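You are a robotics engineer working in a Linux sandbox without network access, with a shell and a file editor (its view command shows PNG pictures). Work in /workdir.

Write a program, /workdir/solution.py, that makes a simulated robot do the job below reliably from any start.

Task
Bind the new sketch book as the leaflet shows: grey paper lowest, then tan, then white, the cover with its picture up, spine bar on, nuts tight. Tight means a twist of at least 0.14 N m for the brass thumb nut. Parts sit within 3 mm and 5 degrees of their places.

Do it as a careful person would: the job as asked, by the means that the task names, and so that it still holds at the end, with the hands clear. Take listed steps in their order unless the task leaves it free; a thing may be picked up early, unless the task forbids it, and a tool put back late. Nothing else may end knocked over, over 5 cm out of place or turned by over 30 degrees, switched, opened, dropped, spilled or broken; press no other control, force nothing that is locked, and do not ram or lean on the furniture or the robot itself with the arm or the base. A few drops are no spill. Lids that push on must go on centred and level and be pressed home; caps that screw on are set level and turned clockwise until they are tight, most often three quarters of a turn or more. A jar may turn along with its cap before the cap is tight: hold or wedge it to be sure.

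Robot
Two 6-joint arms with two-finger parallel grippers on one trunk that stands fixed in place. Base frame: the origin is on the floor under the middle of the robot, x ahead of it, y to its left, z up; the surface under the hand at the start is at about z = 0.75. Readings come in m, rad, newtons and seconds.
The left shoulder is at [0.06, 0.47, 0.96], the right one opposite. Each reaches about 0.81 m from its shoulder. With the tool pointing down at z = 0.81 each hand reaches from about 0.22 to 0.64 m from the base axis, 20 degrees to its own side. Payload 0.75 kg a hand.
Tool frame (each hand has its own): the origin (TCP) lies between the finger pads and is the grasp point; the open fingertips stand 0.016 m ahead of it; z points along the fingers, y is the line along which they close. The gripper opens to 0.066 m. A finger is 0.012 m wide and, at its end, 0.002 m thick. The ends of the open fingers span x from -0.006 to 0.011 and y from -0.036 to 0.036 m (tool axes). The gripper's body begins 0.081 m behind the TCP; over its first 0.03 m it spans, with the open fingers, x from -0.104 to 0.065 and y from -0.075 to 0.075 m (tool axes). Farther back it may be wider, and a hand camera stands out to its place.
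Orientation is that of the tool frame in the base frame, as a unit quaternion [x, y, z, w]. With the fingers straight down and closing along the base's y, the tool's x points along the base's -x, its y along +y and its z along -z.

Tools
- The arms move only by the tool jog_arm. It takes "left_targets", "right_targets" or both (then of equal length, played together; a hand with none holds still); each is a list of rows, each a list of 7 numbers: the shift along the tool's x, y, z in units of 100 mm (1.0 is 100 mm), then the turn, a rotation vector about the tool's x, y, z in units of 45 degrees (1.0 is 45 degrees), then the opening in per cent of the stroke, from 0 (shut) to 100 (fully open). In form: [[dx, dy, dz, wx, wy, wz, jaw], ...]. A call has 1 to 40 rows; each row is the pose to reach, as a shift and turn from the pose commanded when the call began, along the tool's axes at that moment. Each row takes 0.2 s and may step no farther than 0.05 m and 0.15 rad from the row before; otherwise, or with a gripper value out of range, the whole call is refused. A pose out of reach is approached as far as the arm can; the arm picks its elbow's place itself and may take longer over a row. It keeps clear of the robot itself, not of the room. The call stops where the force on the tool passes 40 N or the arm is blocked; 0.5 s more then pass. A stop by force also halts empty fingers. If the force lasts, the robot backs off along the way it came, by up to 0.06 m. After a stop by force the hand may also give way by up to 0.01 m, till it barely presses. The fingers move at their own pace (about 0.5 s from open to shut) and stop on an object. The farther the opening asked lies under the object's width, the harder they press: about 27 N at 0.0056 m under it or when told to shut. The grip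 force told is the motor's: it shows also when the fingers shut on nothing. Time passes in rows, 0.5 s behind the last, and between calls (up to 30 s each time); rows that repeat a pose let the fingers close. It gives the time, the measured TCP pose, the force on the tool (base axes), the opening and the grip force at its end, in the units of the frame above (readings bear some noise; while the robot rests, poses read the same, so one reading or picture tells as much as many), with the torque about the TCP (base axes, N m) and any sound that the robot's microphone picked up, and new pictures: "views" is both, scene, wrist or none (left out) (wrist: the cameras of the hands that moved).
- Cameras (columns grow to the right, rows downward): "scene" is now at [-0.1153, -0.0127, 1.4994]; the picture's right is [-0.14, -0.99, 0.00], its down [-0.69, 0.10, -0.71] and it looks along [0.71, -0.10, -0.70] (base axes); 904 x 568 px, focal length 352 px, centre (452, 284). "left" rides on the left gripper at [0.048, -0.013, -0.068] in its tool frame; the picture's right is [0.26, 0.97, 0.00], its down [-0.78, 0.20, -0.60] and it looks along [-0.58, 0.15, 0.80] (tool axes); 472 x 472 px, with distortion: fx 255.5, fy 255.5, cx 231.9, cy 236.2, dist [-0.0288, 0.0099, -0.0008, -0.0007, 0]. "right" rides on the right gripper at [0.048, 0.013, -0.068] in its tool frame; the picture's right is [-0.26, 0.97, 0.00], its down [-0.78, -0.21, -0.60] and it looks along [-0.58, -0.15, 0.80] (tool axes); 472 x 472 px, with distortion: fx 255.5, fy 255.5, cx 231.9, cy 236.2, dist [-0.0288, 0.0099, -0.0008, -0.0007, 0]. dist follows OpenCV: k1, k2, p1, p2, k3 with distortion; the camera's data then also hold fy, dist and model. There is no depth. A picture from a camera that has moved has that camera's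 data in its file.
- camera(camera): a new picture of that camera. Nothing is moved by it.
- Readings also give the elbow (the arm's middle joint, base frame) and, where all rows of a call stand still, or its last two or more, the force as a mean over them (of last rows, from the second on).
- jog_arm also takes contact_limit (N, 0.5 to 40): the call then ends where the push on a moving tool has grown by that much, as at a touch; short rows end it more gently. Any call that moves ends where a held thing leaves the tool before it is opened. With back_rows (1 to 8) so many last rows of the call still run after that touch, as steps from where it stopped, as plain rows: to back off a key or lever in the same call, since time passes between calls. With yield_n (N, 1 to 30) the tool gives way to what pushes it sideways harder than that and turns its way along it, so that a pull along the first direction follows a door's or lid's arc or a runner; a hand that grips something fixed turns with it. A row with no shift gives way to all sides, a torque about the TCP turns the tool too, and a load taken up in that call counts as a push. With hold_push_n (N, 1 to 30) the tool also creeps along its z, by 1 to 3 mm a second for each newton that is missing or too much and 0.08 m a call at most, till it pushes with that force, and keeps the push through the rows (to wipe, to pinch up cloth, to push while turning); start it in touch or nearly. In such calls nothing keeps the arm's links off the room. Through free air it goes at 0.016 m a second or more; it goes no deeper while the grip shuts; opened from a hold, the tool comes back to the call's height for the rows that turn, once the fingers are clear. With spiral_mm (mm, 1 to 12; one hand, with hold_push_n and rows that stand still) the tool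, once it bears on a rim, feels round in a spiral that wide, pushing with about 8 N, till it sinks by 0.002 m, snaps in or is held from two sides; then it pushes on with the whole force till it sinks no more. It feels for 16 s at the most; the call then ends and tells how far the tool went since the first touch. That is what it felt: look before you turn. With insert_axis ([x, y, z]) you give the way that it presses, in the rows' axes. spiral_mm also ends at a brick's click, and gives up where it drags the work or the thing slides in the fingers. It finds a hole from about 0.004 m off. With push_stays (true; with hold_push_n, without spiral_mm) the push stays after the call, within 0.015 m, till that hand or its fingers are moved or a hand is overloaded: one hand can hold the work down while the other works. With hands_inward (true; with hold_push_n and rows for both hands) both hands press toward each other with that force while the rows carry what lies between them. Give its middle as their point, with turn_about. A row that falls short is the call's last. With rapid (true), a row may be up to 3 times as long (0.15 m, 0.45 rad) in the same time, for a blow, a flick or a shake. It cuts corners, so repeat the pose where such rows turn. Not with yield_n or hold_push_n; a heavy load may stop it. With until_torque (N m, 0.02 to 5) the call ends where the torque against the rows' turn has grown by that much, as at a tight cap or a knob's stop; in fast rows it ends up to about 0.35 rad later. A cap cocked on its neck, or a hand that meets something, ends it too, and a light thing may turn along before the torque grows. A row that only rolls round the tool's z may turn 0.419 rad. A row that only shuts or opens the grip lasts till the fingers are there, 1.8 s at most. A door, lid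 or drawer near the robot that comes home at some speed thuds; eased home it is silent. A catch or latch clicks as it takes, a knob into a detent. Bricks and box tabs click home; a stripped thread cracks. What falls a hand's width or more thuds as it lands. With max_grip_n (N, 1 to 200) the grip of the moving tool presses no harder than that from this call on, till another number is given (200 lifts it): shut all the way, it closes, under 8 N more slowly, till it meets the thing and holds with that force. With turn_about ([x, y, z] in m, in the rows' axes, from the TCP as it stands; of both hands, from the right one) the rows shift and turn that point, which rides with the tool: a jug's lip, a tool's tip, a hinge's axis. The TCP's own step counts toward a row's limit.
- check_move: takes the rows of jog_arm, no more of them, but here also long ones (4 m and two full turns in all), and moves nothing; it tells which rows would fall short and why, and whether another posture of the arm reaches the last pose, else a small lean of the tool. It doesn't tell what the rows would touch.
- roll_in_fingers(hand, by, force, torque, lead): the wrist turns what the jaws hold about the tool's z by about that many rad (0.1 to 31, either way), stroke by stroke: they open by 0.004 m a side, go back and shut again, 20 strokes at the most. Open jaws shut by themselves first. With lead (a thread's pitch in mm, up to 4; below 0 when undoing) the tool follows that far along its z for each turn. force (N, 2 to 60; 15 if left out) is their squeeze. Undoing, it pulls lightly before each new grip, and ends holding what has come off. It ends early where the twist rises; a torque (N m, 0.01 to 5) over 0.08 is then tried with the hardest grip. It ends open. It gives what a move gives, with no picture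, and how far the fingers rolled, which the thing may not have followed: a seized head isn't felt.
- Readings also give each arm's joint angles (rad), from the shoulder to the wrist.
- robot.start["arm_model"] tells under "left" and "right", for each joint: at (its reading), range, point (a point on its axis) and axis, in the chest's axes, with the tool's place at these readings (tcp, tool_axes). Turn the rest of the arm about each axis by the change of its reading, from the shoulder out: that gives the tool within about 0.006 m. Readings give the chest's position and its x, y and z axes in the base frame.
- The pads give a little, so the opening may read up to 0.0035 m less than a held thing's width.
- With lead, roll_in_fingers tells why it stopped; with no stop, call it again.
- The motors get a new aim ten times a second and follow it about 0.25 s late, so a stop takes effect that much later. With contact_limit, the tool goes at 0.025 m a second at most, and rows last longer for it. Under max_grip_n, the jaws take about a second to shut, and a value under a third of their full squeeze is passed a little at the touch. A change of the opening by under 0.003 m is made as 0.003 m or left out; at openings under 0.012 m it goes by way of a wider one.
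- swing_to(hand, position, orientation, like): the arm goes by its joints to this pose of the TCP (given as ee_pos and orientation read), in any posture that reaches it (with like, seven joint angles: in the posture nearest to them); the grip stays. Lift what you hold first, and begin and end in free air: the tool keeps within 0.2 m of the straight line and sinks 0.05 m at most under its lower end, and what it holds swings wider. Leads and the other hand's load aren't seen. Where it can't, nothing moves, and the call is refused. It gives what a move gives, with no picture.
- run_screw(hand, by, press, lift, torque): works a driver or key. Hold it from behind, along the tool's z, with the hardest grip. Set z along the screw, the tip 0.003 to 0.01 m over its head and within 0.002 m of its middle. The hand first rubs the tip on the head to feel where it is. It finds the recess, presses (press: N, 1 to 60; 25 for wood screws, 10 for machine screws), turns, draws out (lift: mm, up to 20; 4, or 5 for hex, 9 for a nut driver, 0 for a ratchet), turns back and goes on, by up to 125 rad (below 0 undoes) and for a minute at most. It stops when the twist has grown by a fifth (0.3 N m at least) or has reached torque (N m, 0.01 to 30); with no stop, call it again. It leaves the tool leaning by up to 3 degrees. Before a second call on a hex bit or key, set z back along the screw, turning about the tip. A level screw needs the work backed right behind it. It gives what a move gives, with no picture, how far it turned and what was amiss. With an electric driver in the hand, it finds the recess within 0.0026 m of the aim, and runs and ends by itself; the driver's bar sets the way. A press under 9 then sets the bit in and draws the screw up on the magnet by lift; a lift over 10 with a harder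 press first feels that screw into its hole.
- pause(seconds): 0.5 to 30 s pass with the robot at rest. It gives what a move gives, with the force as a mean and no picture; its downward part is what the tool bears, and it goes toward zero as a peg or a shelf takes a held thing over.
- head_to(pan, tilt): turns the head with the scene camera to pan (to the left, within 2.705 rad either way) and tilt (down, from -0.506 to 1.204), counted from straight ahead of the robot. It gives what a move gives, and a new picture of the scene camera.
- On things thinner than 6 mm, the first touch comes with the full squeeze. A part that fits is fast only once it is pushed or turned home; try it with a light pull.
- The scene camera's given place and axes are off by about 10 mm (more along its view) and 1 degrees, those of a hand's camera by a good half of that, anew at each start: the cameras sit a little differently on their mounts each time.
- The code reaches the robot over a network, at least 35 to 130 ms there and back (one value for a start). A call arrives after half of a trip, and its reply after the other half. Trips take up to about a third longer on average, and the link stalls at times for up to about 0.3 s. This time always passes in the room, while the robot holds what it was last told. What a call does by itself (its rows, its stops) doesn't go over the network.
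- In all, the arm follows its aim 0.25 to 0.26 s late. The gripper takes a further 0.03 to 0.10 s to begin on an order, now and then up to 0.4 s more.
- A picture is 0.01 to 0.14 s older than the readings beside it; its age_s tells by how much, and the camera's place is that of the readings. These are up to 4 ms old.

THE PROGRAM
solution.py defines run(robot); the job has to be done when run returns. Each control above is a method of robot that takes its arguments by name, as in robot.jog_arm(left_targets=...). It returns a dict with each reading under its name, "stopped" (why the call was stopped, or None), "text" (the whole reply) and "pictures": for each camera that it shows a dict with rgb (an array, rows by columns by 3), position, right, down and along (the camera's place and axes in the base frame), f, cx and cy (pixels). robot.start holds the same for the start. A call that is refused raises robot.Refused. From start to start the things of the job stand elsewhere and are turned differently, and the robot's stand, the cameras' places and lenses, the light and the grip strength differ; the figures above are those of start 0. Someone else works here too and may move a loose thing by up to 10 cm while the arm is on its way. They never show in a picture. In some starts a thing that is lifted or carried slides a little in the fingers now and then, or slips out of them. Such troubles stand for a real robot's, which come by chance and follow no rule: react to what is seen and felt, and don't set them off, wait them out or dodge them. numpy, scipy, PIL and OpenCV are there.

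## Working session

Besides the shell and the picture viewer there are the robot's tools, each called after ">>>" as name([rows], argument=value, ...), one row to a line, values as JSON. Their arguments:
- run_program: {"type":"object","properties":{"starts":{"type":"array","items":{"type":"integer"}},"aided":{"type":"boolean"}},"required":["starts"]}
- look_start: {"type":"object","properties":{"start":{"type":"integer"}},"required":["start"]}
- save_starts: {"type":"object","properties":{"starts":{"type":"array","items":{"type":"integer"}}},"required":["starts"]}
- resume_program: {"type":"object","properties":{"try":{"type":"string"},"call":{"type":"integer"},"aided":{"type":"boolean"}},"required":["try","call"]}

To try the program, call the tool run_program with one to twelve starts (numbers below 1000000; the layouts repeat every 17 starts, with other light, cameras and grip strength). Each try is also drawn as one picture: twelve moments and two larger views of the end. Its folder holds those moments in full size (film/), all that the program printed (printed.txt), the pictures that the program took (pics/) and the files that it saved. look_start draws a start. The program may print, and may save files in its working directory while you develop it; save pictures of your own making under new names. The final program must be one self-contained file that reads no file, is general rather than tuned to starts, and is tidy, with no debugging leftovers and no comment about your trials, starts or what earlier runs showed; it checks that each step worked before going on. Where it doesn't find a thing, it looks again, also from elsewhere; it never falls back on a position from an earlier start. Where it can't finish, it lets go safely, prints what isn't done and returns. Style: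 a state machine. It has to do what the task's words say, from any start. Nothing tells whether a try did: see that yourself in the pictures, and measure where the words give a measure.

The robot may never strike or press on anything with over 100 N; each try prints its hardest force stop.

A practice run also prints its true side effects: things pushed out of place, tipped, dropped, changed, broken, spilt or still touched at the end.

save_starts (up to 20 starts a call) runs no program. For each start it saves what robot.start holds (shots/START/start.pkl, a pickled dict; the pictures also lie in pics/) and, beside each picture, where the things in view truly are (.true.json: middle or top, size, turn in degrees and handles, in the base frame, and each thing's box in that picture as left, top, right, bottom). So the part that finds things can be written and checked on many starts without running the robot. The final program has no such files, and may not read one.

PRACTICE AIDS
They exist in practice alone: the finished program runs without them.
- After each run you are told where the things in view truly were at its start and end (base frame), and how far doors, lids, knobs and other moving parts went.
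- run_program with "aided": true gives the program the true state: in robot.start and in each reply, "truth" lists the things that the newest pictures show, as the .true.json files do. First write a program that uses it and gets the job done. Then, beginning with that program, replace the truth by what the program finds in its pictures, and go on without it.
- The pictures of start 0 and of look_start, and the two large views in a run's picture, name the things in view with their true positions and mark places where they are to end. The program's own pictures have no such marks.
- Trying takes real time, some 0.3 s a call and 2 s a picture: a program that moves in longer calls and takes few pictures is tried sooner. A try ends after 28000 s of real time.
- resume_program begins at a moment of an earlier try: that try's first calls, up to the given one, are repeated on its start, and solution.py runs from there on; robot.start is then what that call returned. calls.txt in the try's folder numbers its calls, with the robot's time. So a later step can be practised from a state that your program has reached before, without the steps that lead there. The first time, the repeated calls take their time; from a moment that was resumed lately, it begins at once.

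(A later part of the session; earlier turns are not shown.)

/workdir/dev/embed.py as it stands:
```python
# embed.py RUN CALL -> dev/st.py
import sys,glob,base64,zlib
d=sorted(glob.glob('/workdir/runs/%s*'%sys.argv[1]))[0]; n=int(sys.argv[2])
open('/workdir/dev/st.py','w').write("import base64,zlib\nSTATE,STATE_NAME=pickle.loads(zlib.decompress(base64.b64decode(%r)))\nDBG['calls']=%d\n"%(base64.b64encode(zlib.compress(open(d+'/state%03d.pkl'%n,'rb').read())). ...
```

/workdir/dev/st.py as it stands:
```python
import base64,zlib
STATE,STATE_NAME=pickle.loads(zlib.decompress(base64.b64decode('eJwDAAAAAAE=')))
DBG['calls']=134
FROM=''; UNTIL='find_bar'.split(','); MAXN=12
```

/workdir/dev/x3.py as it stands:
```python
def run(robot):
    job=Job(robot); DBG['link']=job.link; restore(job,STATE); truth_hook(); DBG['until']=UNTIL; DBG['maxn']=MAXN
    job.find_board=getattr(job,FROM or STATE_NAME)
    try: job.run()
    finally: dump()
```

>>> run_program(starts=[81,82,83,84,85,86,87,88,89,90,91,92], aided=false)

```text
start 81: the program ran to its end; ended at 953 s after 738 calls; force stops 0; side effects: none; picture: runs/058_start81/film.png
truly, at the start (base frame, m): back cover with posts middle [0.475, 0.055, 0.804], turned -90.0 degrees; grey paper block middle [0.465, -0.195, 0.86], turned 163.0 degrees; tan paper block middle [0.465, -0.285, 0.86], turned 138.0 degrees; white paper block middle [0.465, -0.15, 0.86], turned 146.0 degrees; front cover with daisies middle [0.465, -0.238, 0.863], turned 90.0 degrees; spine bar middle [0.465, 0.23, 0.776], turned -90.0 degrees; brass thumb nut middle [0.496, 0.275, 0.769], turned 105.0 degrees; brass thumb nut middle [0.591, 0.108, 0.769], turned -78.0 degrees; brass thumb nut middle [0.555, 0.19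, 0.769], turned 120.0 degrees; binding drawing board middle [0.565, 0.02, 0.773], turned -90.0 degrees; daisy card set middle [0.59, -0.657, 0.759], turned -93.0 degrees; leaflet middle [0.722, 0.02, 0.895], turned -90.0 degrees
truly, at the end (base frame, m): grey paper block middle [0.475, 0.059, 0.792], turned -91.0 degrees; tan paper block middle [0.475, 0.06, 0.797], turned -90.0 degrees; white paper block middle [0.474, 0.06, 0.802], turned -90.0 degrees; front cover with daisies middle [0.474, 0.058, 0.806], turned -91.0 degrees; spine bar middle [0.475, 0.138, 0.811], turned -91.0 degrees; brass thumb nut middle [0.523, 0.138, 0.821], turned 108.0 degrees; brass thumb nut middle [0.429, 0.139, 0.821], turned -69.0 degrees; brass thumb nut middle [0.476, 0.138, 0.821], turned 156.0 degrees; daisy card set middle [0.59, -0.657, 0.759], turned -93.0 degrees; red paint tin middle [0.69, -0.657, 0.76], turned -87.0 degrees; binding drawing board middle [0.565, 0.022, 0.773], turned -90.0 degrees
The sketch book is bound.

start 82: the program ran to its end; ended at 370 s after 346 calls; force stops 0; side effects: none; picture: runs/058_start82/film.png
truly, at the start (base frame, m): back cover with posts middle [0.475, 0.055, 0.804], turned -90.0 degrees; grey paper block middle [0.465, -0.195, 0.86], turned 163.0 degrees; tan paper block middle [0.465, -0.285, 0.86], turned 136.0 degrees; white paper block middle [0.465, -0.15, 0.86], turned 146.0 degrees; front cover with daisies middle [0.465, -0.238, 0.863], turned 90.0 degrees; spine bar middle [0.465, 0.23, 0.776], turned -90.0 degrees; brass thumb nut middle [0.291, 0.304, 0.76], turned 79.0 degrees; brass thumb nut middle [0.576, 0.158, 0.769], turned 20.0 degrees; brass thumb nut middle [0.632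, 0.303, 0.769], turned -171.0 degrees; daisy card set middle [0.59, -0.657, 0.759], turned -93.0 degrees; binding drawing board middle [0.565, 0.02, 0.773], turned -90.0 degrees
truly, at the end (base frame, m): back cover with posts middle [0.474, 0.056, 0.804], turned -90.0 degrees; grey paper block middle [0.474, 0.057, 0.792], turned -90.0 degrees; tan paper block middle [0.476, 0.058, 0.797], turned -90.0 degrees; white paper block middle [0.472, 0.058, 0.802], turned -91.0 degrees; front cover with daisies middle [0.416, -0.069, 0.804], turned -112.0 degrees; spine bar middle [0.465, 0.23, 0.776], turned -90.0 degrees; brass thumb nut middle [0.291, 0.304, 0.76], turned 79.0 degrees; brass thumb nut middle [0.576, 0.158, 0.769], turned 20.0 degrees; brass thumb nut middle [0.632, 0.303, 0.769], turned -171.0 degrees; binding drawing board middle [0.565, 0.02, 0.773], turned -90.0 degrees; leaflet middle [0.722, 0.02, 0.895], turned -90.0 degrees
carry_plate: the right arm was stopped: stopped in row 10 (right hand): the held thing left the tool; the commanded pose is now the measured one
check_part: the front cover doesn't lie in its place
check_part: the front cover doesn't lie in its place
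check_part: the front cover doesn't lie in its place
check_part: the front cover doesn't lie in its place
check_part: the front cover doesn't lie in its place
check_part: the front cover doesn't lie in its place
check_part: the front cover doesn't lie in its place
check_part: the front cover doesn't lie in its place
check_part: the front cover doesn't lie in its place
check_part: the front cover doesn't lie in its place
check_part: the front cover doesn't lie in its place
check_part: the front cover doesn't lie in its place
check_part: the front cover doesn't lie in its place
check_part: the front cover doesn't lie in its place
check_part: the front cover doesn't lie in its place
check_part: the front cover doesn't lie in its place
check_part: the front cover doesn't lie in its place
check_part: the front cover doesn't lie in its place
check_part: the front cover doesn't lie in its place
check_part: the front cover doesn't lie in its place
check_part: the front cover doesn't lie in its place
check_part: the front cover doesn't lie in its place
check_part: the front cover doesn't lie in its place
check_part: the front cover doesn't lie in its place
check_part: the front cover doesn't lie in its place
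Not done: the front cover isn't on, the spine bar isn't on, 3 of the nuts aren't tight.

start 83: the program ran to its end; ended at 423 s after 368 calls; force stops 0; side effects: none; picture: runs/058_start83/film.png
truly, at the start (base frame, m): back cover with posts middle [0.425, -0.095, 0.804], turned -90.0 degrees; grey paper block middle [0.415, -0.345, 0.86], turned 161.0 degrees; tan paper block middle [0.415, -0.435, 0.86], turned 139.0 degrees; white paper block middle [0.415, -0.3, 0.86], turned 147.0 degrees; front cover with daisies middle [0.415, -0.388, 0.863], turned 90.0 degrees; spine bar middle [0.415, 0.08, 0.776], turned -90.0 degrees; brass thumb nut middle [0.399, 0.193, 0.769], turned -132.0 degrees; brass thumb nut middle [0.548, 0.192, 0.769], turned -8.0 degrees; brass thumb nut middle [0.271, 0.026, 0.769], turned 164.0 degrees; binding drawing board middle [0.515, -0.13, 0.773], turned -90.0 degrees; leaflet middle [0.672, -0.13, 0.895], turned -90.0 degrees
truly, at the end (base frame, m): back cover with posts middle [0.426, -0.088, 0.807], turned -90.0 degrees; grey paper block middle [0.425, -0.085, 0.795], turned -90.0 degrees; tan paper block middle [0.426, -0.085, 0.8], turned -90.0 degrees; white paper block middle [0.426, -0.086, 0.805], turned -89.0 degrees; front cover with daisies middle [0.369, -0.169, 0.805], turned 108.0 degrees; spine bar middle [0.415, 0.08, 0.776], turned -90.0 degrees; brass thumb nut middle [0.399, 0.193, 0.769], turned -132.0 degrees; brass thumb nut middle [0.548, 0.192, 0.769], turned -8.0 degrees; brass thumb nut middle [0.271, 0.026, 0.769], turned 164.0 degrees; binding drawing board middle [0.515, -0.13, 0.773], turned -90.0 degrees; leaflet middle [0.672, -0.13, 0.895], turned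 -90.0 degrees
wipe_plate: the grey paper had to be wiped into its place
take_plate: the right arm was stopped: stopped in row 7 (right hand): the held thing left the tool; the commanded pose is now the measured one
bring_plate: the front cover has left the fingers
check_part: the front cover doesn't lie in its place
check_part: the front cover doesn't lie in its place
check_part: the front cover doesn't lie in its place
check_part: the front cover doesn't lie in its place
check_part: the front cover doesn't lie in its place
check_part: the front cover doesn't lie in its place
check_part: the front cover doesn't lie in its place
check_part: the front cover doesn't lie in its place
check_part: the front cover doesn't lie in its place
check_part: the front cover doesn't lie in its place
check_part: the front cover doesn't lie in its place
check_part: the front cover doesn't lie in its place
check_part: the front cover doesn't lie in its place
check_part: the front cover doesn't lie in its place
check_part: the front cover doesn't lie in its place
check_part: the front cover doesn't lie in its place
check_part: the front cover doesn't lie in its place
check_part: the front cover doesn't lie in its place
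check_part: the front cover doesn't lie in its place
check_part: the front cover doesn't lie in its place
check_part: the front cover doesn't lie in its place
check_part: the front cover doesn't lie in its place
check_part: the front cover doesn't lie in its place
Not done: the front cover isn't on, the spine bar isn't on, 3 of the nuts aren't tight.

start 84: the program ran to its end; ended at 1584 s after 2189 calls; force stops 0; side effects: none; picture: runs/058_start84/film.png
truly, at the start (base frame, m): back cover with posts middle [0.425, 0.005, 0.804], turned -90.0 degrees; grey paper block middle [0.415, -0.245, 0.86], turned 162.0 degrees; tan paper block middle [0.415, -0.335, 0.86], turned 139.0 degrees; white paper block middle [0.415, -0.2, 0.86], turned 147.0 degrees; front cover with daisies middle [0.415, -0.288, 0.863], turned 90.0 degrees; spine bar middle [0.415, 0.18, 0.776], turned -90.0 degrees; brass thumb nut middle [0.386, 0.263, 0.769], turned 30.0 degrees; brass thumb nut middle [0.544, 0.106, 0.769], turned 160.0 degrees; brass thumb nut middle [0.322, 0.269, 0.769], turned 11.0 degrees; binding drawing board middle [0.515, -0.03, 0.773], turned -90.0 degrees; leaflet middle [0.672, -0.03, 0.895], turned -90.0 degrees
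truly, at the end (base frame, m): back cover with posts middle [0.424, 0.005, 0.804], turned -90.0 degrees; grey paper block middle [0.424, 0.007, 0.792], turned -90.0 degrees; tan paper block middle [0.414, -0.017, 0.797], turned -95.0 degrees; white paper block middle [0.415, -0.2, 0.86], turned 176.0 degrees; front cover with daisies middle [0.415, -0.288, 0.863], turned 90.0 degrees; spine bar middle [0.415, 0.18, 0.776], turned -90.0 degrees; brass thumb nut middle [0.386, 0.263, 0.769], turned 30.0 degrees; brass thumb nut middle [0.544, 0.106, 0.769], turned 160.0 degrees; brass thumb nut middle [0.322, 0.269, 0.769], turned 11.0 degrees; binding drawing board middle [0.515, -0.03, 0.773], turned -90.0 degrees; leaflet middle [0.672, -0.03, 0.895], turned -90.0 degrees
thread_part: the tan paper doesn't go onto the posts
thread_part: the tan paper doesn't go onto the posts
thread_part: the tan paper doesn't go onto the posts
thread_part: the tan paper doesn't go onto the posts
thread_part: the tan paper doesn't go onto the posts
thread_part: the tan paper doesn't go onto the posts
thread_part: the tan paper doesn't go onto the posts
thread_part: the tan paper doesn't go onto the posts
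thread_part: the tan paper doesn't go onto the posts
thread_part: the tan paper doesn't go onto the posts
thread_part: the tan paper doesn't go onto the posts
thread_part: the tan paper doesn't go onto the posts
thread_part: the tan paper doesn't go onto the posts
thread_part: the tan paper doesn't go onto the posts
thread_part: the tan paper doesn't go onto the posts
thread_part: the tan paper doesn't go onto the posts
thread_part: the tan paper doesn't go onto the posts
thread_part: the tan paper doesn't go onto the posts
thread_part: the tan paper doesn't go onto the posts
thread_part: the tan paper doesn't go onto the posts
thread_part: the tan paper doesn't go onto the posts
recover: the right arm was stopped: stopped in row 6 (right hand): the arm was blocked; the commanded pose is now the measured one
thread_part: the tan paper doesn't go onto the posts
thread_part: the tan paper doesn't go onto the posts
thread_part: the tan paper doesn't go onto the posts
thread_part: the tan paper doesn't go onto the posts
Not done: the tan paper isn't on, the white paper isn't on, the front cover isn't on, the spine bar isn't on, 3 of the nuts aren't tight.

start 85: the program ran to its end; ended at 1368 s after 918 calls; force stops 0; side effects: none; picture: runs/058_start85/film.png
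truly, at the start (base frame, m): back cover with posts middle [0.475, -0.045, 0.804], turned -90.0 degrees; grey paper block middle [0.465, -0.295, 0.86], turned 161.0 degrees; tan paper block middle [0.465, -0.385, 0.86], turned 139.0 degrees; white paper block middle [0.465, -0.25, 0.86], turned 147.0 degrees; front cover with daisies middle [0.465, -0.338, 0.863], turned 90.0 degrees; spine bar middle [0.465, 0.13, 0.776], turned -90.0 degrees; brass thumb nut middle [0.543, 0.226, 0.769], turned 48.0 degrees; brass thumb nut middle [0.502, 0.076, 0.769], turned -131.0 degrees; brass thumb nut middle [0.317, 0.269, 0.769], turned 124.0 degrees; binding drawing board middle [0.565, -0.08, 0.773], turned -90.0 degrees; leaflet middle [0.722, -0.08, 0.895], turned -90.0 degrees
truly, at the end (base frame, m): back cover with posts middle [0.472, -0.042, 0.804], turned -91.0 degrees; grey paper block middle [0.473, -0.041, 0.792], turned -91.0 degrees; tan paper block middle [0.473, -0.04, 0.797], turned -91.0 degrees; white paper block middle [0.474, -0.04, 0.802], turned -90.0 degrees; front cover with daisies middle [0.473, -0.042, 0.806], turned -90.0 degrees; spine bar middle [0.474, 0.038, 0.811], turned -90.0 degrees; brass thumb nut middle [0.52, 0.038, 0.821], turned -33.0 degrees; brass thumb nut middle [0.426, 0.039, 0.821], turned -127.0 degrees; brass thumb nut middle [0.473, 0.039, 0.821], turned 55.0 degrees; binding drawing board middle [0.563, -0.077, 0.773], turned -90.0 degrees; daisy card set middle [0.59, -0.757, 0.759], turned -93.0 degrees
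wipe_plate: the grey paper had to be wiped into its place
tighten_nut: the nut on the post isn't between the fingers
study_nut: a nut isn't where it was seen
carry_nut: the left arm was stopped: stopped in row 6 (left hand): the held thing left the tool; the commanded pose is now the measured one
take_nut: the nut isn't where it was seen
take_nut: the nut isn't where it was seen
take_nut: the nut isn't where it was seen
take_nut: the nut isn't where it was seen
take_nut: the nut isn't where it was seen
take_nut: the nut isn't where it was seen
The sketch book is bound.

start 86: the program ran to its end; ended at 803 s after 584 calls; force stops 0; side effects: none; picture: runs/058_start86/film.png
truly, at the start (base frame, m): back cover with posts middle [0.425, -0.045, 0.804], turned -90.0 degrees; grey paper block middle [0.415, -0.295, 0.86], turned 161.0 degrees; tan paper block middle [0.415, -0.385, 0.86], turned 140.0 degrees; white paper block middle [0.415, -0.25, 0.86], turned 147.0 degrees; front cover with daisies middle [0.415, -0.338, 0.863], turned 90.0 degrees; spine bar middle [0.415, 0.13, 0.776], turned -90.0 degrees; brass thumb nut middle [0.387, 0.229, 0.769], turned -152.0 degrees; brass thumb nut middle [0.283, 0.224, 0.769], turned 30.0 degrees; brass thumb nut middle [0.513, 0.096, 0.769], turned -126.0 degrees; binding drawing board middle [0.515, -0.08, 0.773], turned -90.0 degrees; leaflet middle [0.672, -0.08, 0.895], turned -90.0 degrees
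truly, at the end (base frame, m): back cover with posts middle [0.425, -0.042, 0.804], turned -90.0 degrees; grey paper block middle [0.425, -0.04, 0.792], turned -90.0 degrees; tan paper block middle [0.424, -0.04, 0.797], turned -91.0 degrees; white paper block middle [0.424, -0.04, 0.802], turned -90.0 degrees; front cover with daisies middle [0.424, -0.042, 0.806], turned -90.0 degrees; spine bar middle [0.425, 0.039, 0.811], turned -91.0 degrees; brass thumb nut middle [0.472, 0.039, 0.821], turned 141.0 degrees; brass thumb nut middle [0.378, 0.039, 0.821], turned -42.0 degrees; brass thumb nut middle [0.425, 0.039, 0.821], turned 77.0 degrees; binding drawing board middle [0.514, -0.078, 0.773], turned -90.0 degrees; daisy card set middle [0.54, -0.757, 0.759], turned -93.0 degrees; red paint tin middle [0.64, -0.757, 0.76], turned -87.0 degrees
study_nut: a nut isn't where it was seen
The sketch book is bound.

start 87: the program ran to its end; ended at 943 s after 686 calls; force stops 10, the hardest at 50 N; side effects: none; picture: runs/058_start87/film.png
truly, at the start (base frame, m): back cover with posts middle [0.525, 0.005, 0.804], turned -90.0 degrees; grey paper block middle [0.515, -0.245, 0.86], turned 165.0 degrees; tan paper block middle [0.515, -0.335, 0.86], turned 140.0 degrees; white paper block middle [0.515, -0.2, 0.86], turned 149.0 degrees; front cover with daisies middle [0.515, -0.288, 0.863], turned 90.0 degrees; spine bar middle [0.515, 0.18, 0.776], turned -90.0 degrees; brass thumb nut middle [0.56, 0.351, 0.756], turned 87.0 degrees; brass thumb nut middle [0.664, 0.227, 0.769], turned 48.0 degrees; brass thumb nut middle [0.408, 0.152, 0.769], turned 110.0 degrees; daisy card set middle [0.64, -0.707, 0.759], turned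 -93.0 degrees; binding drawing board middle [0.615, -0.03, 0.773], turned -90.0 degrees
truly, at the end (base frame, m): back cover with posts middle [0.459, 0.175, 0.8], turned -70.0 degrees; grey paper block middle [0.459, 0.173, 0.788], turned -70.0 degrees; tan paper block middle [0.458, 0.175, 0.792], turned -71.0 degrees; white paper block middle [0.459, 0.176, 0.797], turned -70.0 degrees; front cover with daisies middle [0.458, 0.175, 0.802], turned -71.0 degrees; spine bar middle [0.431, 0.251, 0.79], turned -70.0 degrees; brass thumb nut middle [0.431, 0.253, 0.804], turned 111.0 degrees; brass thumb nut middle [0.522, 0.088, 0.796], turned 19.0 degrees; brass thumb nut middle [0.475, 0.269, 0.8], turned 150.0 degrees; binding drawing board middle [0.613, -0.027, 0.773], turned -90.0 degrees; daisy card set middle [0.64, -0.707, 0.759], turned -93.0 degrees; red paint tin middle [0.74, -0.707, 0.76], turned -87.0 degrees; leaflet middle [0.769, -0.026, 0.895], turned -90.0 degrees
as stopped: stopped in row 3 (left hand): the force on the tool passed its limit at 44 N (the readings are from after the stop); the commanded pose is now the measured one
right_nut: the left arm was stopped: stopped in row 4 (left hand): the force on the tool passed its limit at 42 N (the readings are from after the stop); the commanded pose is now the measured one
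right_nut: the left arm was stopped: stopped in row 3 (left hand): the force on the tool passed its limit at 46 N (the readings are from after the stop); the commanded pose is now the measured one
right_nut: the left arm was stopped: stopped in row 4 (left hand): the force on the tool passed its limit at 48 N (the readings are from after the stop); the commanded pose is now the measured one
right_nut: the left arm was stopped: stopped in row 4 (left hand): the force on the tool passed its limit at 50 N (the readings are from after the stop); the commanded pose is now the measured one
right_nut: the left arm was stopped: stopped in row 4 (left hand): the force on the tool passed its limit at 41 N (the readings are from after the stop); the commanded pose is now the measured one
right_nut: the left arm was stopped: stopped in row 3 (left hand): the force on the tool passed its limit at 40 N (the readings are from after the stop); the commanded pose is now the measured one
right_nut: the left arm was stopped: stopped in row 3 (left hand): the force on the tool passed its limit at 43 N (the readings are from after the stop); the commanded pose is now the measured one
right_nut: the left arm was stopped: stopped in row 4 (left hand): the force on the tool passed its limit at 45 N (the readings are from after the stop); the commanded pose is now the measured one
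right_nut: the left arm was stopped: stopped in row 3 (left hand): the held thing left the tool; the commanded pose is now the measured one
study_nut: a nut isn't where it was seen
study_nut: a nut isn't where it was seen
study_nut: a nut isn't where it was seen
study_nut: a nut isn't where it was seen
study_nut: a nut isn't where it was seen
study_nut: a nut isn't where it was seen
study_nut: a nut isn't where it was seen
study_nut: a nut isn't where it was seen
turn_nut: the nut isn't seen on its post
study_nut: a nut isn't where it was seen
study_nut: a nut isn't where it was seen
study_nut: a nut isn't where it was seen
study_nut: a nut isn't where it was seen
study_nut: a nut isn't where it was seen
Not done: 2 of the nuts aren't tight.

start 88: the program ran to its end; ended at 820 s after 624 calls; force stops 0; side effects: none; picture: runs/058_start88/film.png
truly, at the start (base frame, m): back cover with posts middle [0.475, 0.055, 0.804], turned -90.0 degrees; grey paper block middle [0.465, -0.195, 0.86], turned 164.0 degrees; tan paper block middle [0.465, -0.285, 0.86], turned 144.0 degrees; white paper block middle [0.465, -0.15, 0.86], turned 151.0 degrees; front cover with daisies middle [0.465, -0.238, 0.863], turned 90.0 degrees; spine bar middle [0.465, 0.23, 0.776], turned -90.0 degrees; brass thumb nut middle [0.35, 0.334, 0.769], turned -21.0 degrees; brass thumb nut middle [0.342, 0.218, 0.769], turned -161.0 degrees; brass thumb nut middle [0.311, 0.311, 0.769], turned -99.0 degrees; binding drawing board middle [0.565, 0.02, 0.773], turned -90.0 degrees
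truly, at the end (base frame, m): back cover with posts middle [0.476, 0.056, 0.804], turned -90.0 degrees; grey paper block middle [0.475, 0.058, 0.792], turned -91.0 degrees; tan paper block middle [0.476, 0.058, 0.797], turned -91.0 degrees; white paper block middle [0.475, 0.059, 0.802], turned -91.0 degrees; front cover with daisies middle [0.475, 0.056, 0.806], turned -90.0 degrees; spine bar middle [0.477, 0.137, 0.811], turned -90.0 degrees; brass thumb nut middle [0.476, 0.137, 0.821], turned -37.0 degrees; brass thumb nut middle [0.429, 0.138, 0.821], turned -164.0 degrees; brass thumb nut middle [0.523, 0.137, 0.821], turned -110.0 degrees; daisy card set middle [0.59, -0.657, 0.759], turned -93.0 degrees; red paint tin middle [0.69, -0.657, 0.76], turned -87.0 degrees; binding drawing board middle [0.565, 0.021, 0.773], turned -90.0 degrees
The sketch book is bound.

start 89: the program ran to its end; ended at 887 s after 622 calls; force stops 0; side effects: none; picture: runs/058_start89/film.png
truly, at the start (base frame, m): back cover with posts middle [0.475, 0.005, 0.804], turned -90.0 degrees; grey paper block middle [0.465, -0.245, 0.86], turned -122.0 degrees; tan paper block middle [0.465, -0.335, 0.86], turned -113.0 degrees; white paper block middle [0.465, -0.2, 0.86], turned -116.0 degrees; front cover with daisies middle [0.465, -0.288, 0.863], turned 90.0 degrees; spine bar middle [0.465, 0.18, 0.776], turned -90.0 degrees; brass thumb nut middle [0.296, 0.127, 0.759], turned -132.0 degrees; brass thumb nut middle [0.552, 0.381, 0.756], turned -78.0 degrees; brass thumb nut middle [0.459, 0.352, 0.756], turned 2.0 degrees; binding drawing board middle [0.565, -0.03, 0.773], turned -90.0 degrees; leaflet middle [0.722, -0.03, 0.895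], turned -90.0 degrees
truly, at the end (base frame, m): back cover with posts middle [0.475, 0.007, 0.804], turned -90.0 degrees; grey paper block middle [0.474, 0.008, 0.792], turned -90.0 degrees; tan paper block middle [0.473, 0.009, 0.797], turned -91.0 degrees; white paper block middle [0.474, 0.009, 0.802], turned -91.0 degrees; front cover with daisies middle [0.475, 0.007, 0.806], turned -91.0 degrees; spine bar middle [0.476, 0.088, 0.811], turned -90.0 degrees; brass thumb nut middle [0.475, 0.088, 0.821], turned 163.0 degrees; brass thumb nut middle [0.428, 0.088, 0.821], turned -126.0 degrees; brass thumb nut middle [0.522, 0.087, 0.821], turned 152.0 degrees; daisy card set middle [0.59, -0.707, 0.759], turned -93.0 degrees; red paint tin middle [0.69, -0.707, 0.76], turned -87.0 degrees; binding drawing board middle [0.565, -0.029, 0.773], turned -90.0 degrees
The sketch book is bound.

start 90: the program ran to its end; ended at 752 s after 542 calls; force stops 0; side effects: none; picture: runs/058_start90/film.png
truly, at the start (base frame, m): back cover with posts middle [0.475, 0.055, 0.804], turned -90.0 degrees; grey paper block middle [0.465, -0.195, 0.86], turned 166.0 degrees; tan paper block middle [0.465, -0.285, 0.86], turned 138.0 degrees; white paper block middle [0.465, -0.15, 0.86], turned 147.0 degrees; front cover with daisies middle [0.465, -0.238, 0.863], turned 90.0 degrees; spine bar middle [0.465, 0.23, 0.776], turned -90.0 degrees; brass thumb nut middle [0.463, 0.436, 0.756], turned -9.0 degrees; brass thumb nut middle [0.321, 0.406, 0.756], turned -98.0 degrees; brass thumb nut middle [0.635, 0.312, 0.769], turned 170.0 degrees; binding drawing board middle [0.565, 0.02, 0.773], turned -90.0 degrees; leaflet middle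 [0.722, 0.02, 0.895], turned -90.0 degrees
truly, at the end (base frame, m): back cover with posts middle [0.472, 0.059, 0.804], turned -90.0 degrees; grey paper block middle [0.471, 0.06, 0.792], turned -90.0 degrees; tan paper block middle [0.472, 0.061, 0.797], turned -90.0 degrees; white paper block middle [0.472, 0.061, 0.802], turned -90.0 degrees; front cover with daisies middle [0.471, 0.059, 0.806], turned -91.0 degrees; spine bar middle [0.472, 0.14, 0.811], turned -90.0 degrees; brass thumb nut middle [0.519, 0.139, 0.821], turned -94.0 degrees; brass thumb nut middle [0.425, 0.14, 0.821], turned 170.0 degrees; brass thumb nut middle [0.472, 0.14, 0.821], turned 117.0 degrees; daisy card set middle [0.59, -0.657, 0.759], turned -93.0 degrees; red paint tin middle [0.69, -0.657, 0.76], turned -87.0 degrees; binding drawing board middle [0.563, 0.023, 0.773], turned -90.0 degrees
wipe_plate: the grey paper had to be wiped into its place
The sketch book is bound.

start 91: the program ran to its end; ended at 869 s after 655 calls; force stops 0; side effects: none; picture: runs/058_start91/film.png
truly, at the start (base frame, m): back cover with posts middle [0.425, -0.095, 0.804], turned -90.0 degrees; grey paper block middle [0.415, -0.345, 0.86], turned 167.0 degrees; tan paper block middle [0.415, -0.435, 0.86], turned 143.0 degrees; white paper block middle [0.415, -0.3, 0.86], turned 152.0 degrees; front cover with daisies middle [0.415, -0.388, 0.863], turned 90.0 degrees; spine bar middle [0.415, 0.08, 0.776], turned -90.0 degrees; brass thumb nut middle [0.299, 0.025, 0.769], turned -146.0 degrees; brass thumb nut middle [0.373, 0.123, 0.769], turned 121.0 degrees; brass thumb nut middle [0.422, 0.293, 0.756], turned 125.0 degrees; binding drawing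 board middle [0.515, -0.13, 0.773], turned -90.0 degrees; leaflet middle [0.672, -0.13, 0.895], turned -90.0 degrees
truly, at the end (base frame, m): grey paper block middle [0.422, -0.088, 0.792], turned -91.0 degrees; tan paper block middle [0.422, -0.088, 0.797], turned -91.0 degrees; white paper block middle [0.423, -0.087, 0.802], turned -90.0 degrees; front cover with daisies middle [0.423, -0.089, 0.806], turned -90.0 degrees; spine bar middle [0.424, -0.008, 0.811], turned -90.0 degrees; brass thumb nut middle [0.377, -0.008, 0.821], turned -143.0 degrees; brass thumb nut middle [0.424, -0.009, 0.821], turned 91.0 degrees; brass thumb nut middle [0.471, -0.009, 0.821], turned 118.0 degrees; binding drawing board middle [0.513, -0.125, 0.773], turned -90.0 degrees
The sketch book is bound.

start 92: the program ran to its end; ended at 817 s after 610 calls; force stops 0; side effects: none; picture: runs/058_start92/film.png
truly, at the start (base frame, m): back cover with posts middle [0.475, 0.055, 0.804], turned -90.0 degrees; grey paper block middle [0.465, -0.195, 0.86], turned 164.0 degrees; tan paper block middle [0.465, -0.285, 0.86], turned 144.0 degrees; white paper block middle [0.465, -0.15, 0.86], turned 151.0 degrees; front cover with daisies middle [0.465, -0.238, 0.863], turned 90.0 degrees; spine bar middle [0.465, 0.23, 0.776], turned -90.0 degrees; brass thumb nut middle [0.334, 0.353, 0.769], turned -82.0 degrees; brass thumb nut middle [0.355, 0.175, 0.769], turned -92.0 degrees; brass thumb nut middle [0.34, 0.287, 0.769], turned 83.0 degrees; binding drawing board middle [0.565, 0.02, 0.773], turned -90.0 degrees; leaflet middle [0.722, 0.02, 0.895], turned -90.0 degrees
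truly, at the end (base frame, m): grey paper block middle [0.472, 0.059, 0.792], turned -90.0 degrees; tan paper block middle [0.473, 0.06, 0.797], turned -90.0 degrees; white paper block middle [0.473, 0.059, 0.802], turned -90.0 degrees; front cover with daisies middle [0.473, 0.057, 0.806], turned -90.0 degrees; spine bar middle [0.473, 0.138, 0.811], turned -90.0 degrees; brass thumb nut middle [0.52, 0.138, 0.821], turned -122.0 degrees; brass thumb nut middle [0.426, 0.138, 0.821], turned -71.0 degrees; brass thumb nut middle [0.473, 0.138, 0.821], turned 75.0 degrees; daisy card set middle [0.59, -0.657, 0.759], turned -93.0 degrees; red paint tin middle [0.69, -0.657, 0.76], turned -87.0 degrees; binding drawing board middle [0.564, 0.021, 0.773], turned -90.0 degrees
The sketch book is bound.
```

View /workdir/runs/058_start87/film.png

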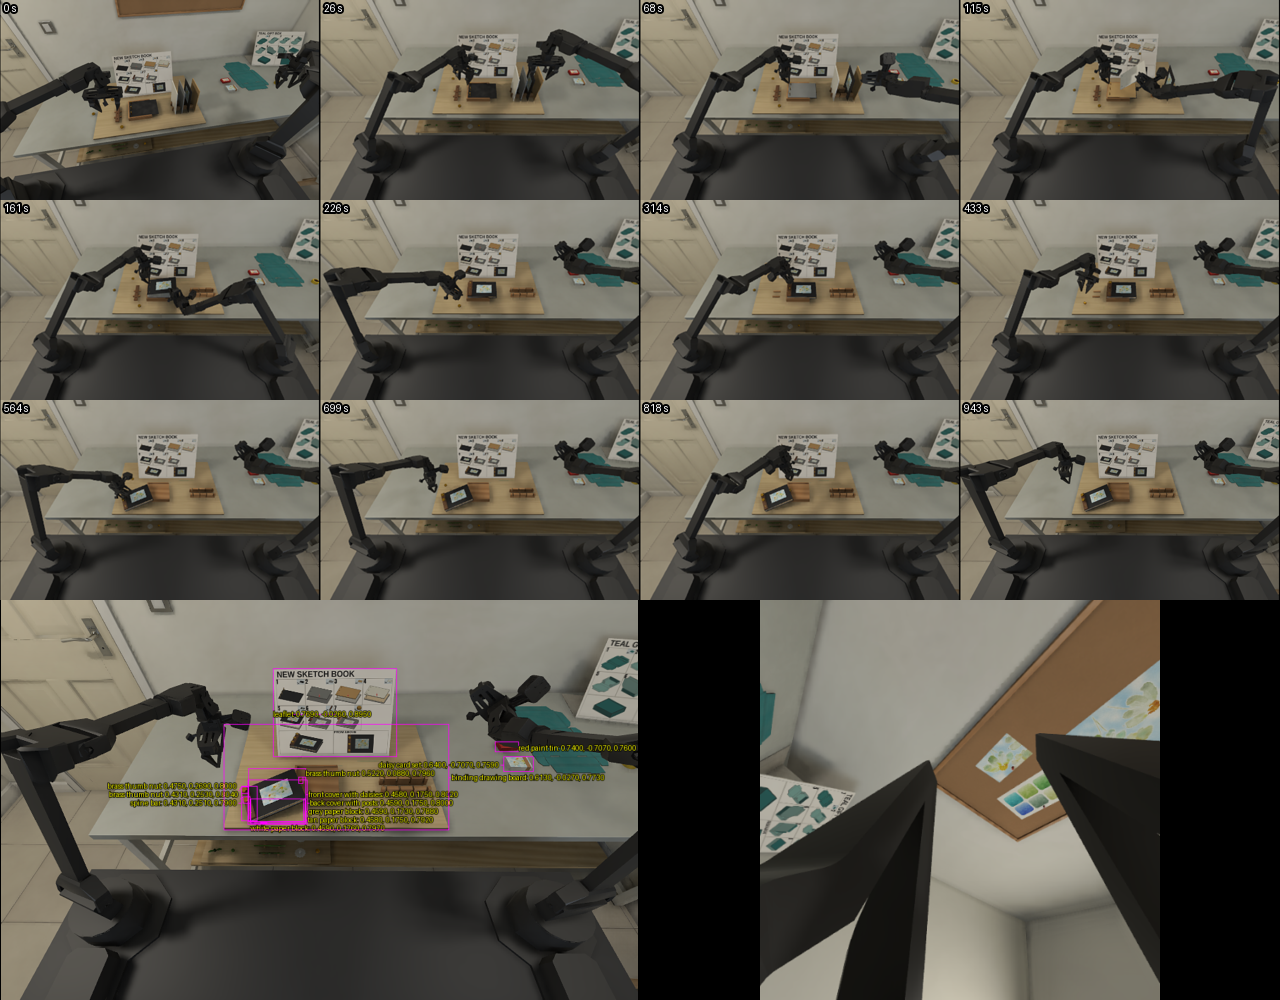

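```bash
cd /workdir && ls runs/058_start87 runs/058_start87/film | head -40; cat runs/058_start87/printed.txt | cut -c1-200 | head -20; ls runs/058_start87/pics | wc -l; head -5 runs/058_start87/calls.txt | cut -c1-250; cat dev/res.sh; cat dev/mk.sh; cat dev/z_debug.py | head -120
```

```text
runs/058_start87:
calls.txt
film
film.png
pics
printed.txt
solution.py

runs/058_start87/film:
00_0s.png
01_26s.png
02_68s.png
03_115s.png
04_161s.png
05_226s.png
06_314s.png
07_433s.png
08_564s.png
09_699s.png
10_818s.png
11_943s.png
seat_nut: the nut doesn't go onto its post
right_nut: the left arm was stopped: stopped in row 3 (left hand): the force on the tool passed its limit at 40 N (the readings are from after the stop); the commanded pose is now the measured one
right_nut: the left arm was stopped: stopped in row 3 (left hand): the force on the tool passed its limit at 44 N (the readings are from after the stop); the commanded pose is now the measured one
right_nut: the left arm was stopped: stopped in row 4 (left hand): the force on the tool passed its limit at 42 N (the readings are from after the stop); the commanded pose is now the measured one
right_nut: the left arm was stopped: stopped in row 3 (left hand): the force on the tool passed its limit at 46 N (the readings are from after the stop); the commanded pose is now the measured one
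right_nut: the left arm was stopped: stopped in row 4 (left hand): the force on the tool passed its limit at 48 N (the readings are from after the stop); the commanded pose is now the measured one
right_nut: the left arm was stopped: stopped in row 4 (left hand): the force on the tool passed its limit at 50 N (the readings are from after the stop); the commanded pose is now the measured one
right_nut: the left arm was stopped: stopped in row 4 (left hand): the force on the tool passed its limit at 41 N (the readings are from after the stop); the commanded pose is now the measured one
right_nut: the left arm was stopped: stopped in row 3 (left hand): the force on the tool passed its limit at 40 N (the readings are from after the stop); the commanded pose is now the measured one
right_nut: the left arm was stopped: stopped in row 3 (left hand): the force on the tool passed its limit at 43 N (the readings are from after the stop); the commanded pose is now the measured one
right_nut: the left arm was stopped: stopped in row 4 (left hand): the force on the tool passed its limit at 45 N (the readings are from after the stop); the commanded pose is now the measured one
right_nut: the left arm was stopped: stopped in row 3 (left hand): the held thing left the tool; the commanded pose is now the measured one
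study_nut: a nut isn't where it was seen
study_nut: a nut isn't where it was seen
study_nut: a nut isn't where it was seen
study_nut: a nut isn't where it was seen
study_nut: a nut isn't where it was seen
study_nut: a nut isn't where it was seen
study_nut: a nut isn't where it was seen
study_nut: a nut isn't where it was seen
410
1 1.3 s jog_arm
2 4.2 s jog_arm
3 5.0 s jog_arm
4 6.3 s jog_arm
5 7.5 s head_to
#!/bin/bash
# res.sh RUN CALL [FROM] [UNTIL] [MAXN]
cd /workdir; python dev/embed.py $1 $2; echo "FROM='$3'; UNTIL='$4'.split(','); MAXN=${5:-999}" >> dev/st.py; dev/mk.sh dev/z_debug.py dev/st.py dev/x3.py
#!/bin/bash
cd /workdir; cat src/[a-y]_*.py "$@" > solution.py; python dev/lint.py; python -c "exec(open('solution.py').read())"
import pickle,time,os
np.set_printoptions(precision=4,suppress=True,linewidth=170)
def tw(T):
    t=to_twist(T); return '[%s | %s]'%(' '.join('%.1f'%x for x in t[:3]*1000),' '.join('%.1f'%x for x in t[3:]/DEG))
DBG=dict(n=0,fits=[],link=None,moves=[])
_view=Link.view
def view_(self,camera):
    v=_view(self,camera); DBG['n']+=1; v.n=DBG['n']; v.cam=camera; DBG['link']=self
    pickle.dump(dict(rgb=v.rgb,focal=v.focal,centre=v.centre,dist=v.dist,pose=v.pose),open('v%03d.pkl'%v.n,'wb')); return v
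Link.view=view_
_call=Link.call
def call_(self,name,**kw):
    DBG['calls']=DBG.get('calls',0)+1
    r=_call(self,name,**kw)
    if r.get('stopped'): say('   STOPPED',name,r['stopped'])
    if 'sound' in r['text'] or 'heard' in r['text']: say('   SOUND',[l for l in r['text'].split('\n') if 'sound' in l or 'heard' in l])
    return r
Link.call=call_
_locate=locate
def plain(s): return (s.corners,) if isinstance(s,Finger) else (s.place,s.size,s.colour,s.round,s.holes)
def locate(view,model,others,guess,sigma,*a,**k):
    fit=_locate(view,model,others,guess,sigma,*a,**k)
    n=getattr(view,'n',0)
    if not hasattr(view,'saved'):
        view.saved=True; pickle.dump(dict(rgb=view.rgb,focal=view.focal,centre=view.centre,dist=view.dist,pose=view.pose),open('v%03d.pkl'%n,'wb'))
    DBG['fits'].append(dict(n=n,model=[plain(s) for s in model],others=[plain(s) for s in others],guess=guess,sigma=sigma,pose=view.pose,place=fit.place.copy(),share=fit.share,mask=np.packbits(view.mask),a=a,k=k))
    if True: (print if DBG.get('verbose',False) else DBG.setdefault('log',[]).append)('    fit %d v%d %s %d solids share %.2f n %d cost %.1f moved %s'%(len(DBG['fits'])-1,n,getattr(view,'cam','')[:1],len(model),fit.share,fit.count,fit.cost,tw(inv(guess)@fit.place)))
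    return fit
_play=Hand.play
def play_(self,commands):
    q0,c0=self.angles,self.command.copy(); r=_play(self,commands)
    DBG['moves'].append(dict(side=self.side,q0=q0,c0=c0,q=self.angles,c=self.command.copy(),n=len(commands),t=self.link.now['time_s'],w=self.width)); return r
Hand.play=play_
def dump():
    open('log.txt','w').write('\n'.join(DBG.get('log',[]))+'\n')
    pickle.dump(DBG.get('truths',{}),open('truths.pkl','wb')); pickle.dump(DBG['fits'],open('fits.pkl','wb')); pickle.dump(DBG['moves'],open('moves.pkl','wb'))
def say(*a): DBG.setdefault('log',[]).append(' '.join(map(str,('[%d %.0fs]'%(DBG.get('calls',0),DBG['link'].now['time_s'] if DBG['link'] else 0),*a))))
def debug_stop(state):
    DBG['nstates']=DBG.get('nstates',0)+1
    if state.__name__ in DBG.get('until',()) or DBG['nstates']>=DBG.get('maxn',9999):
        save_state(state.__self__,state.__name__); return True
def report(self,what):
    h,n=self.left,self.link.now
    say('  ',what,'tip',((inv(self.on_post(self.post,0))@h.tool@shifted(z=0.016))[:3,3]*1000).round(1),'lean %.1f'%lean(h.tool@DOWN),'j6 %.2f'%h.angles[5],'w %.1f'%(h.width*1000),n['left_finger_force'],'F',n['left_wrist_force'],'Tz %.2f'%np.dot(n['left_torque'],-h.tool[:3,2]))
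def state_of(job):
    return dict(book=job.book,rack=job.rack,stack=[plain(p) for p in job.stack],held=job.held,hands={h.side:{k:v for k,v in h.__dict__.items() if k!='link'} for h in(job.left,job.right)},extra={k:v for k,v in job.__dict__.items() if k not in('link','left','right','book','rack','stack','held') and not callable(v)})
def restore(job,s):
    job.book,job.rack,job.held=s['book'],s['rack'],s['held']; job.stack=[Solid(*t) for t in s['stack']]
    job.__dict__.update(s['extra'])
    for h in(job.left,job.right): h.__dict__.update(s['hands'][h.side])
def save_state(job,name):
    pickle.dump((state_of(job),name),open('state%03d.pkl'%DBG.get('calls',0),'wb'))
def truth_hook():
    call=Link.call
    def c2(self,name,**kw):
        r=call(self,name,**kw)
        if name=='camera' and r.get('truth') and DBG.get('truth',True):
            DBG.setdefault('truths',{})[DBG['n']+1]=r['truth']
            say('     truth',' '.join('%s%s y%s t%s'%(x['name'][:4],x['centre'],x['yaw'],x['tilt']) for x in r['truth'] if x['name'][:4] in DBG.get('show',('bras','back','spin'))))
        return r
    Link.call=c2
```

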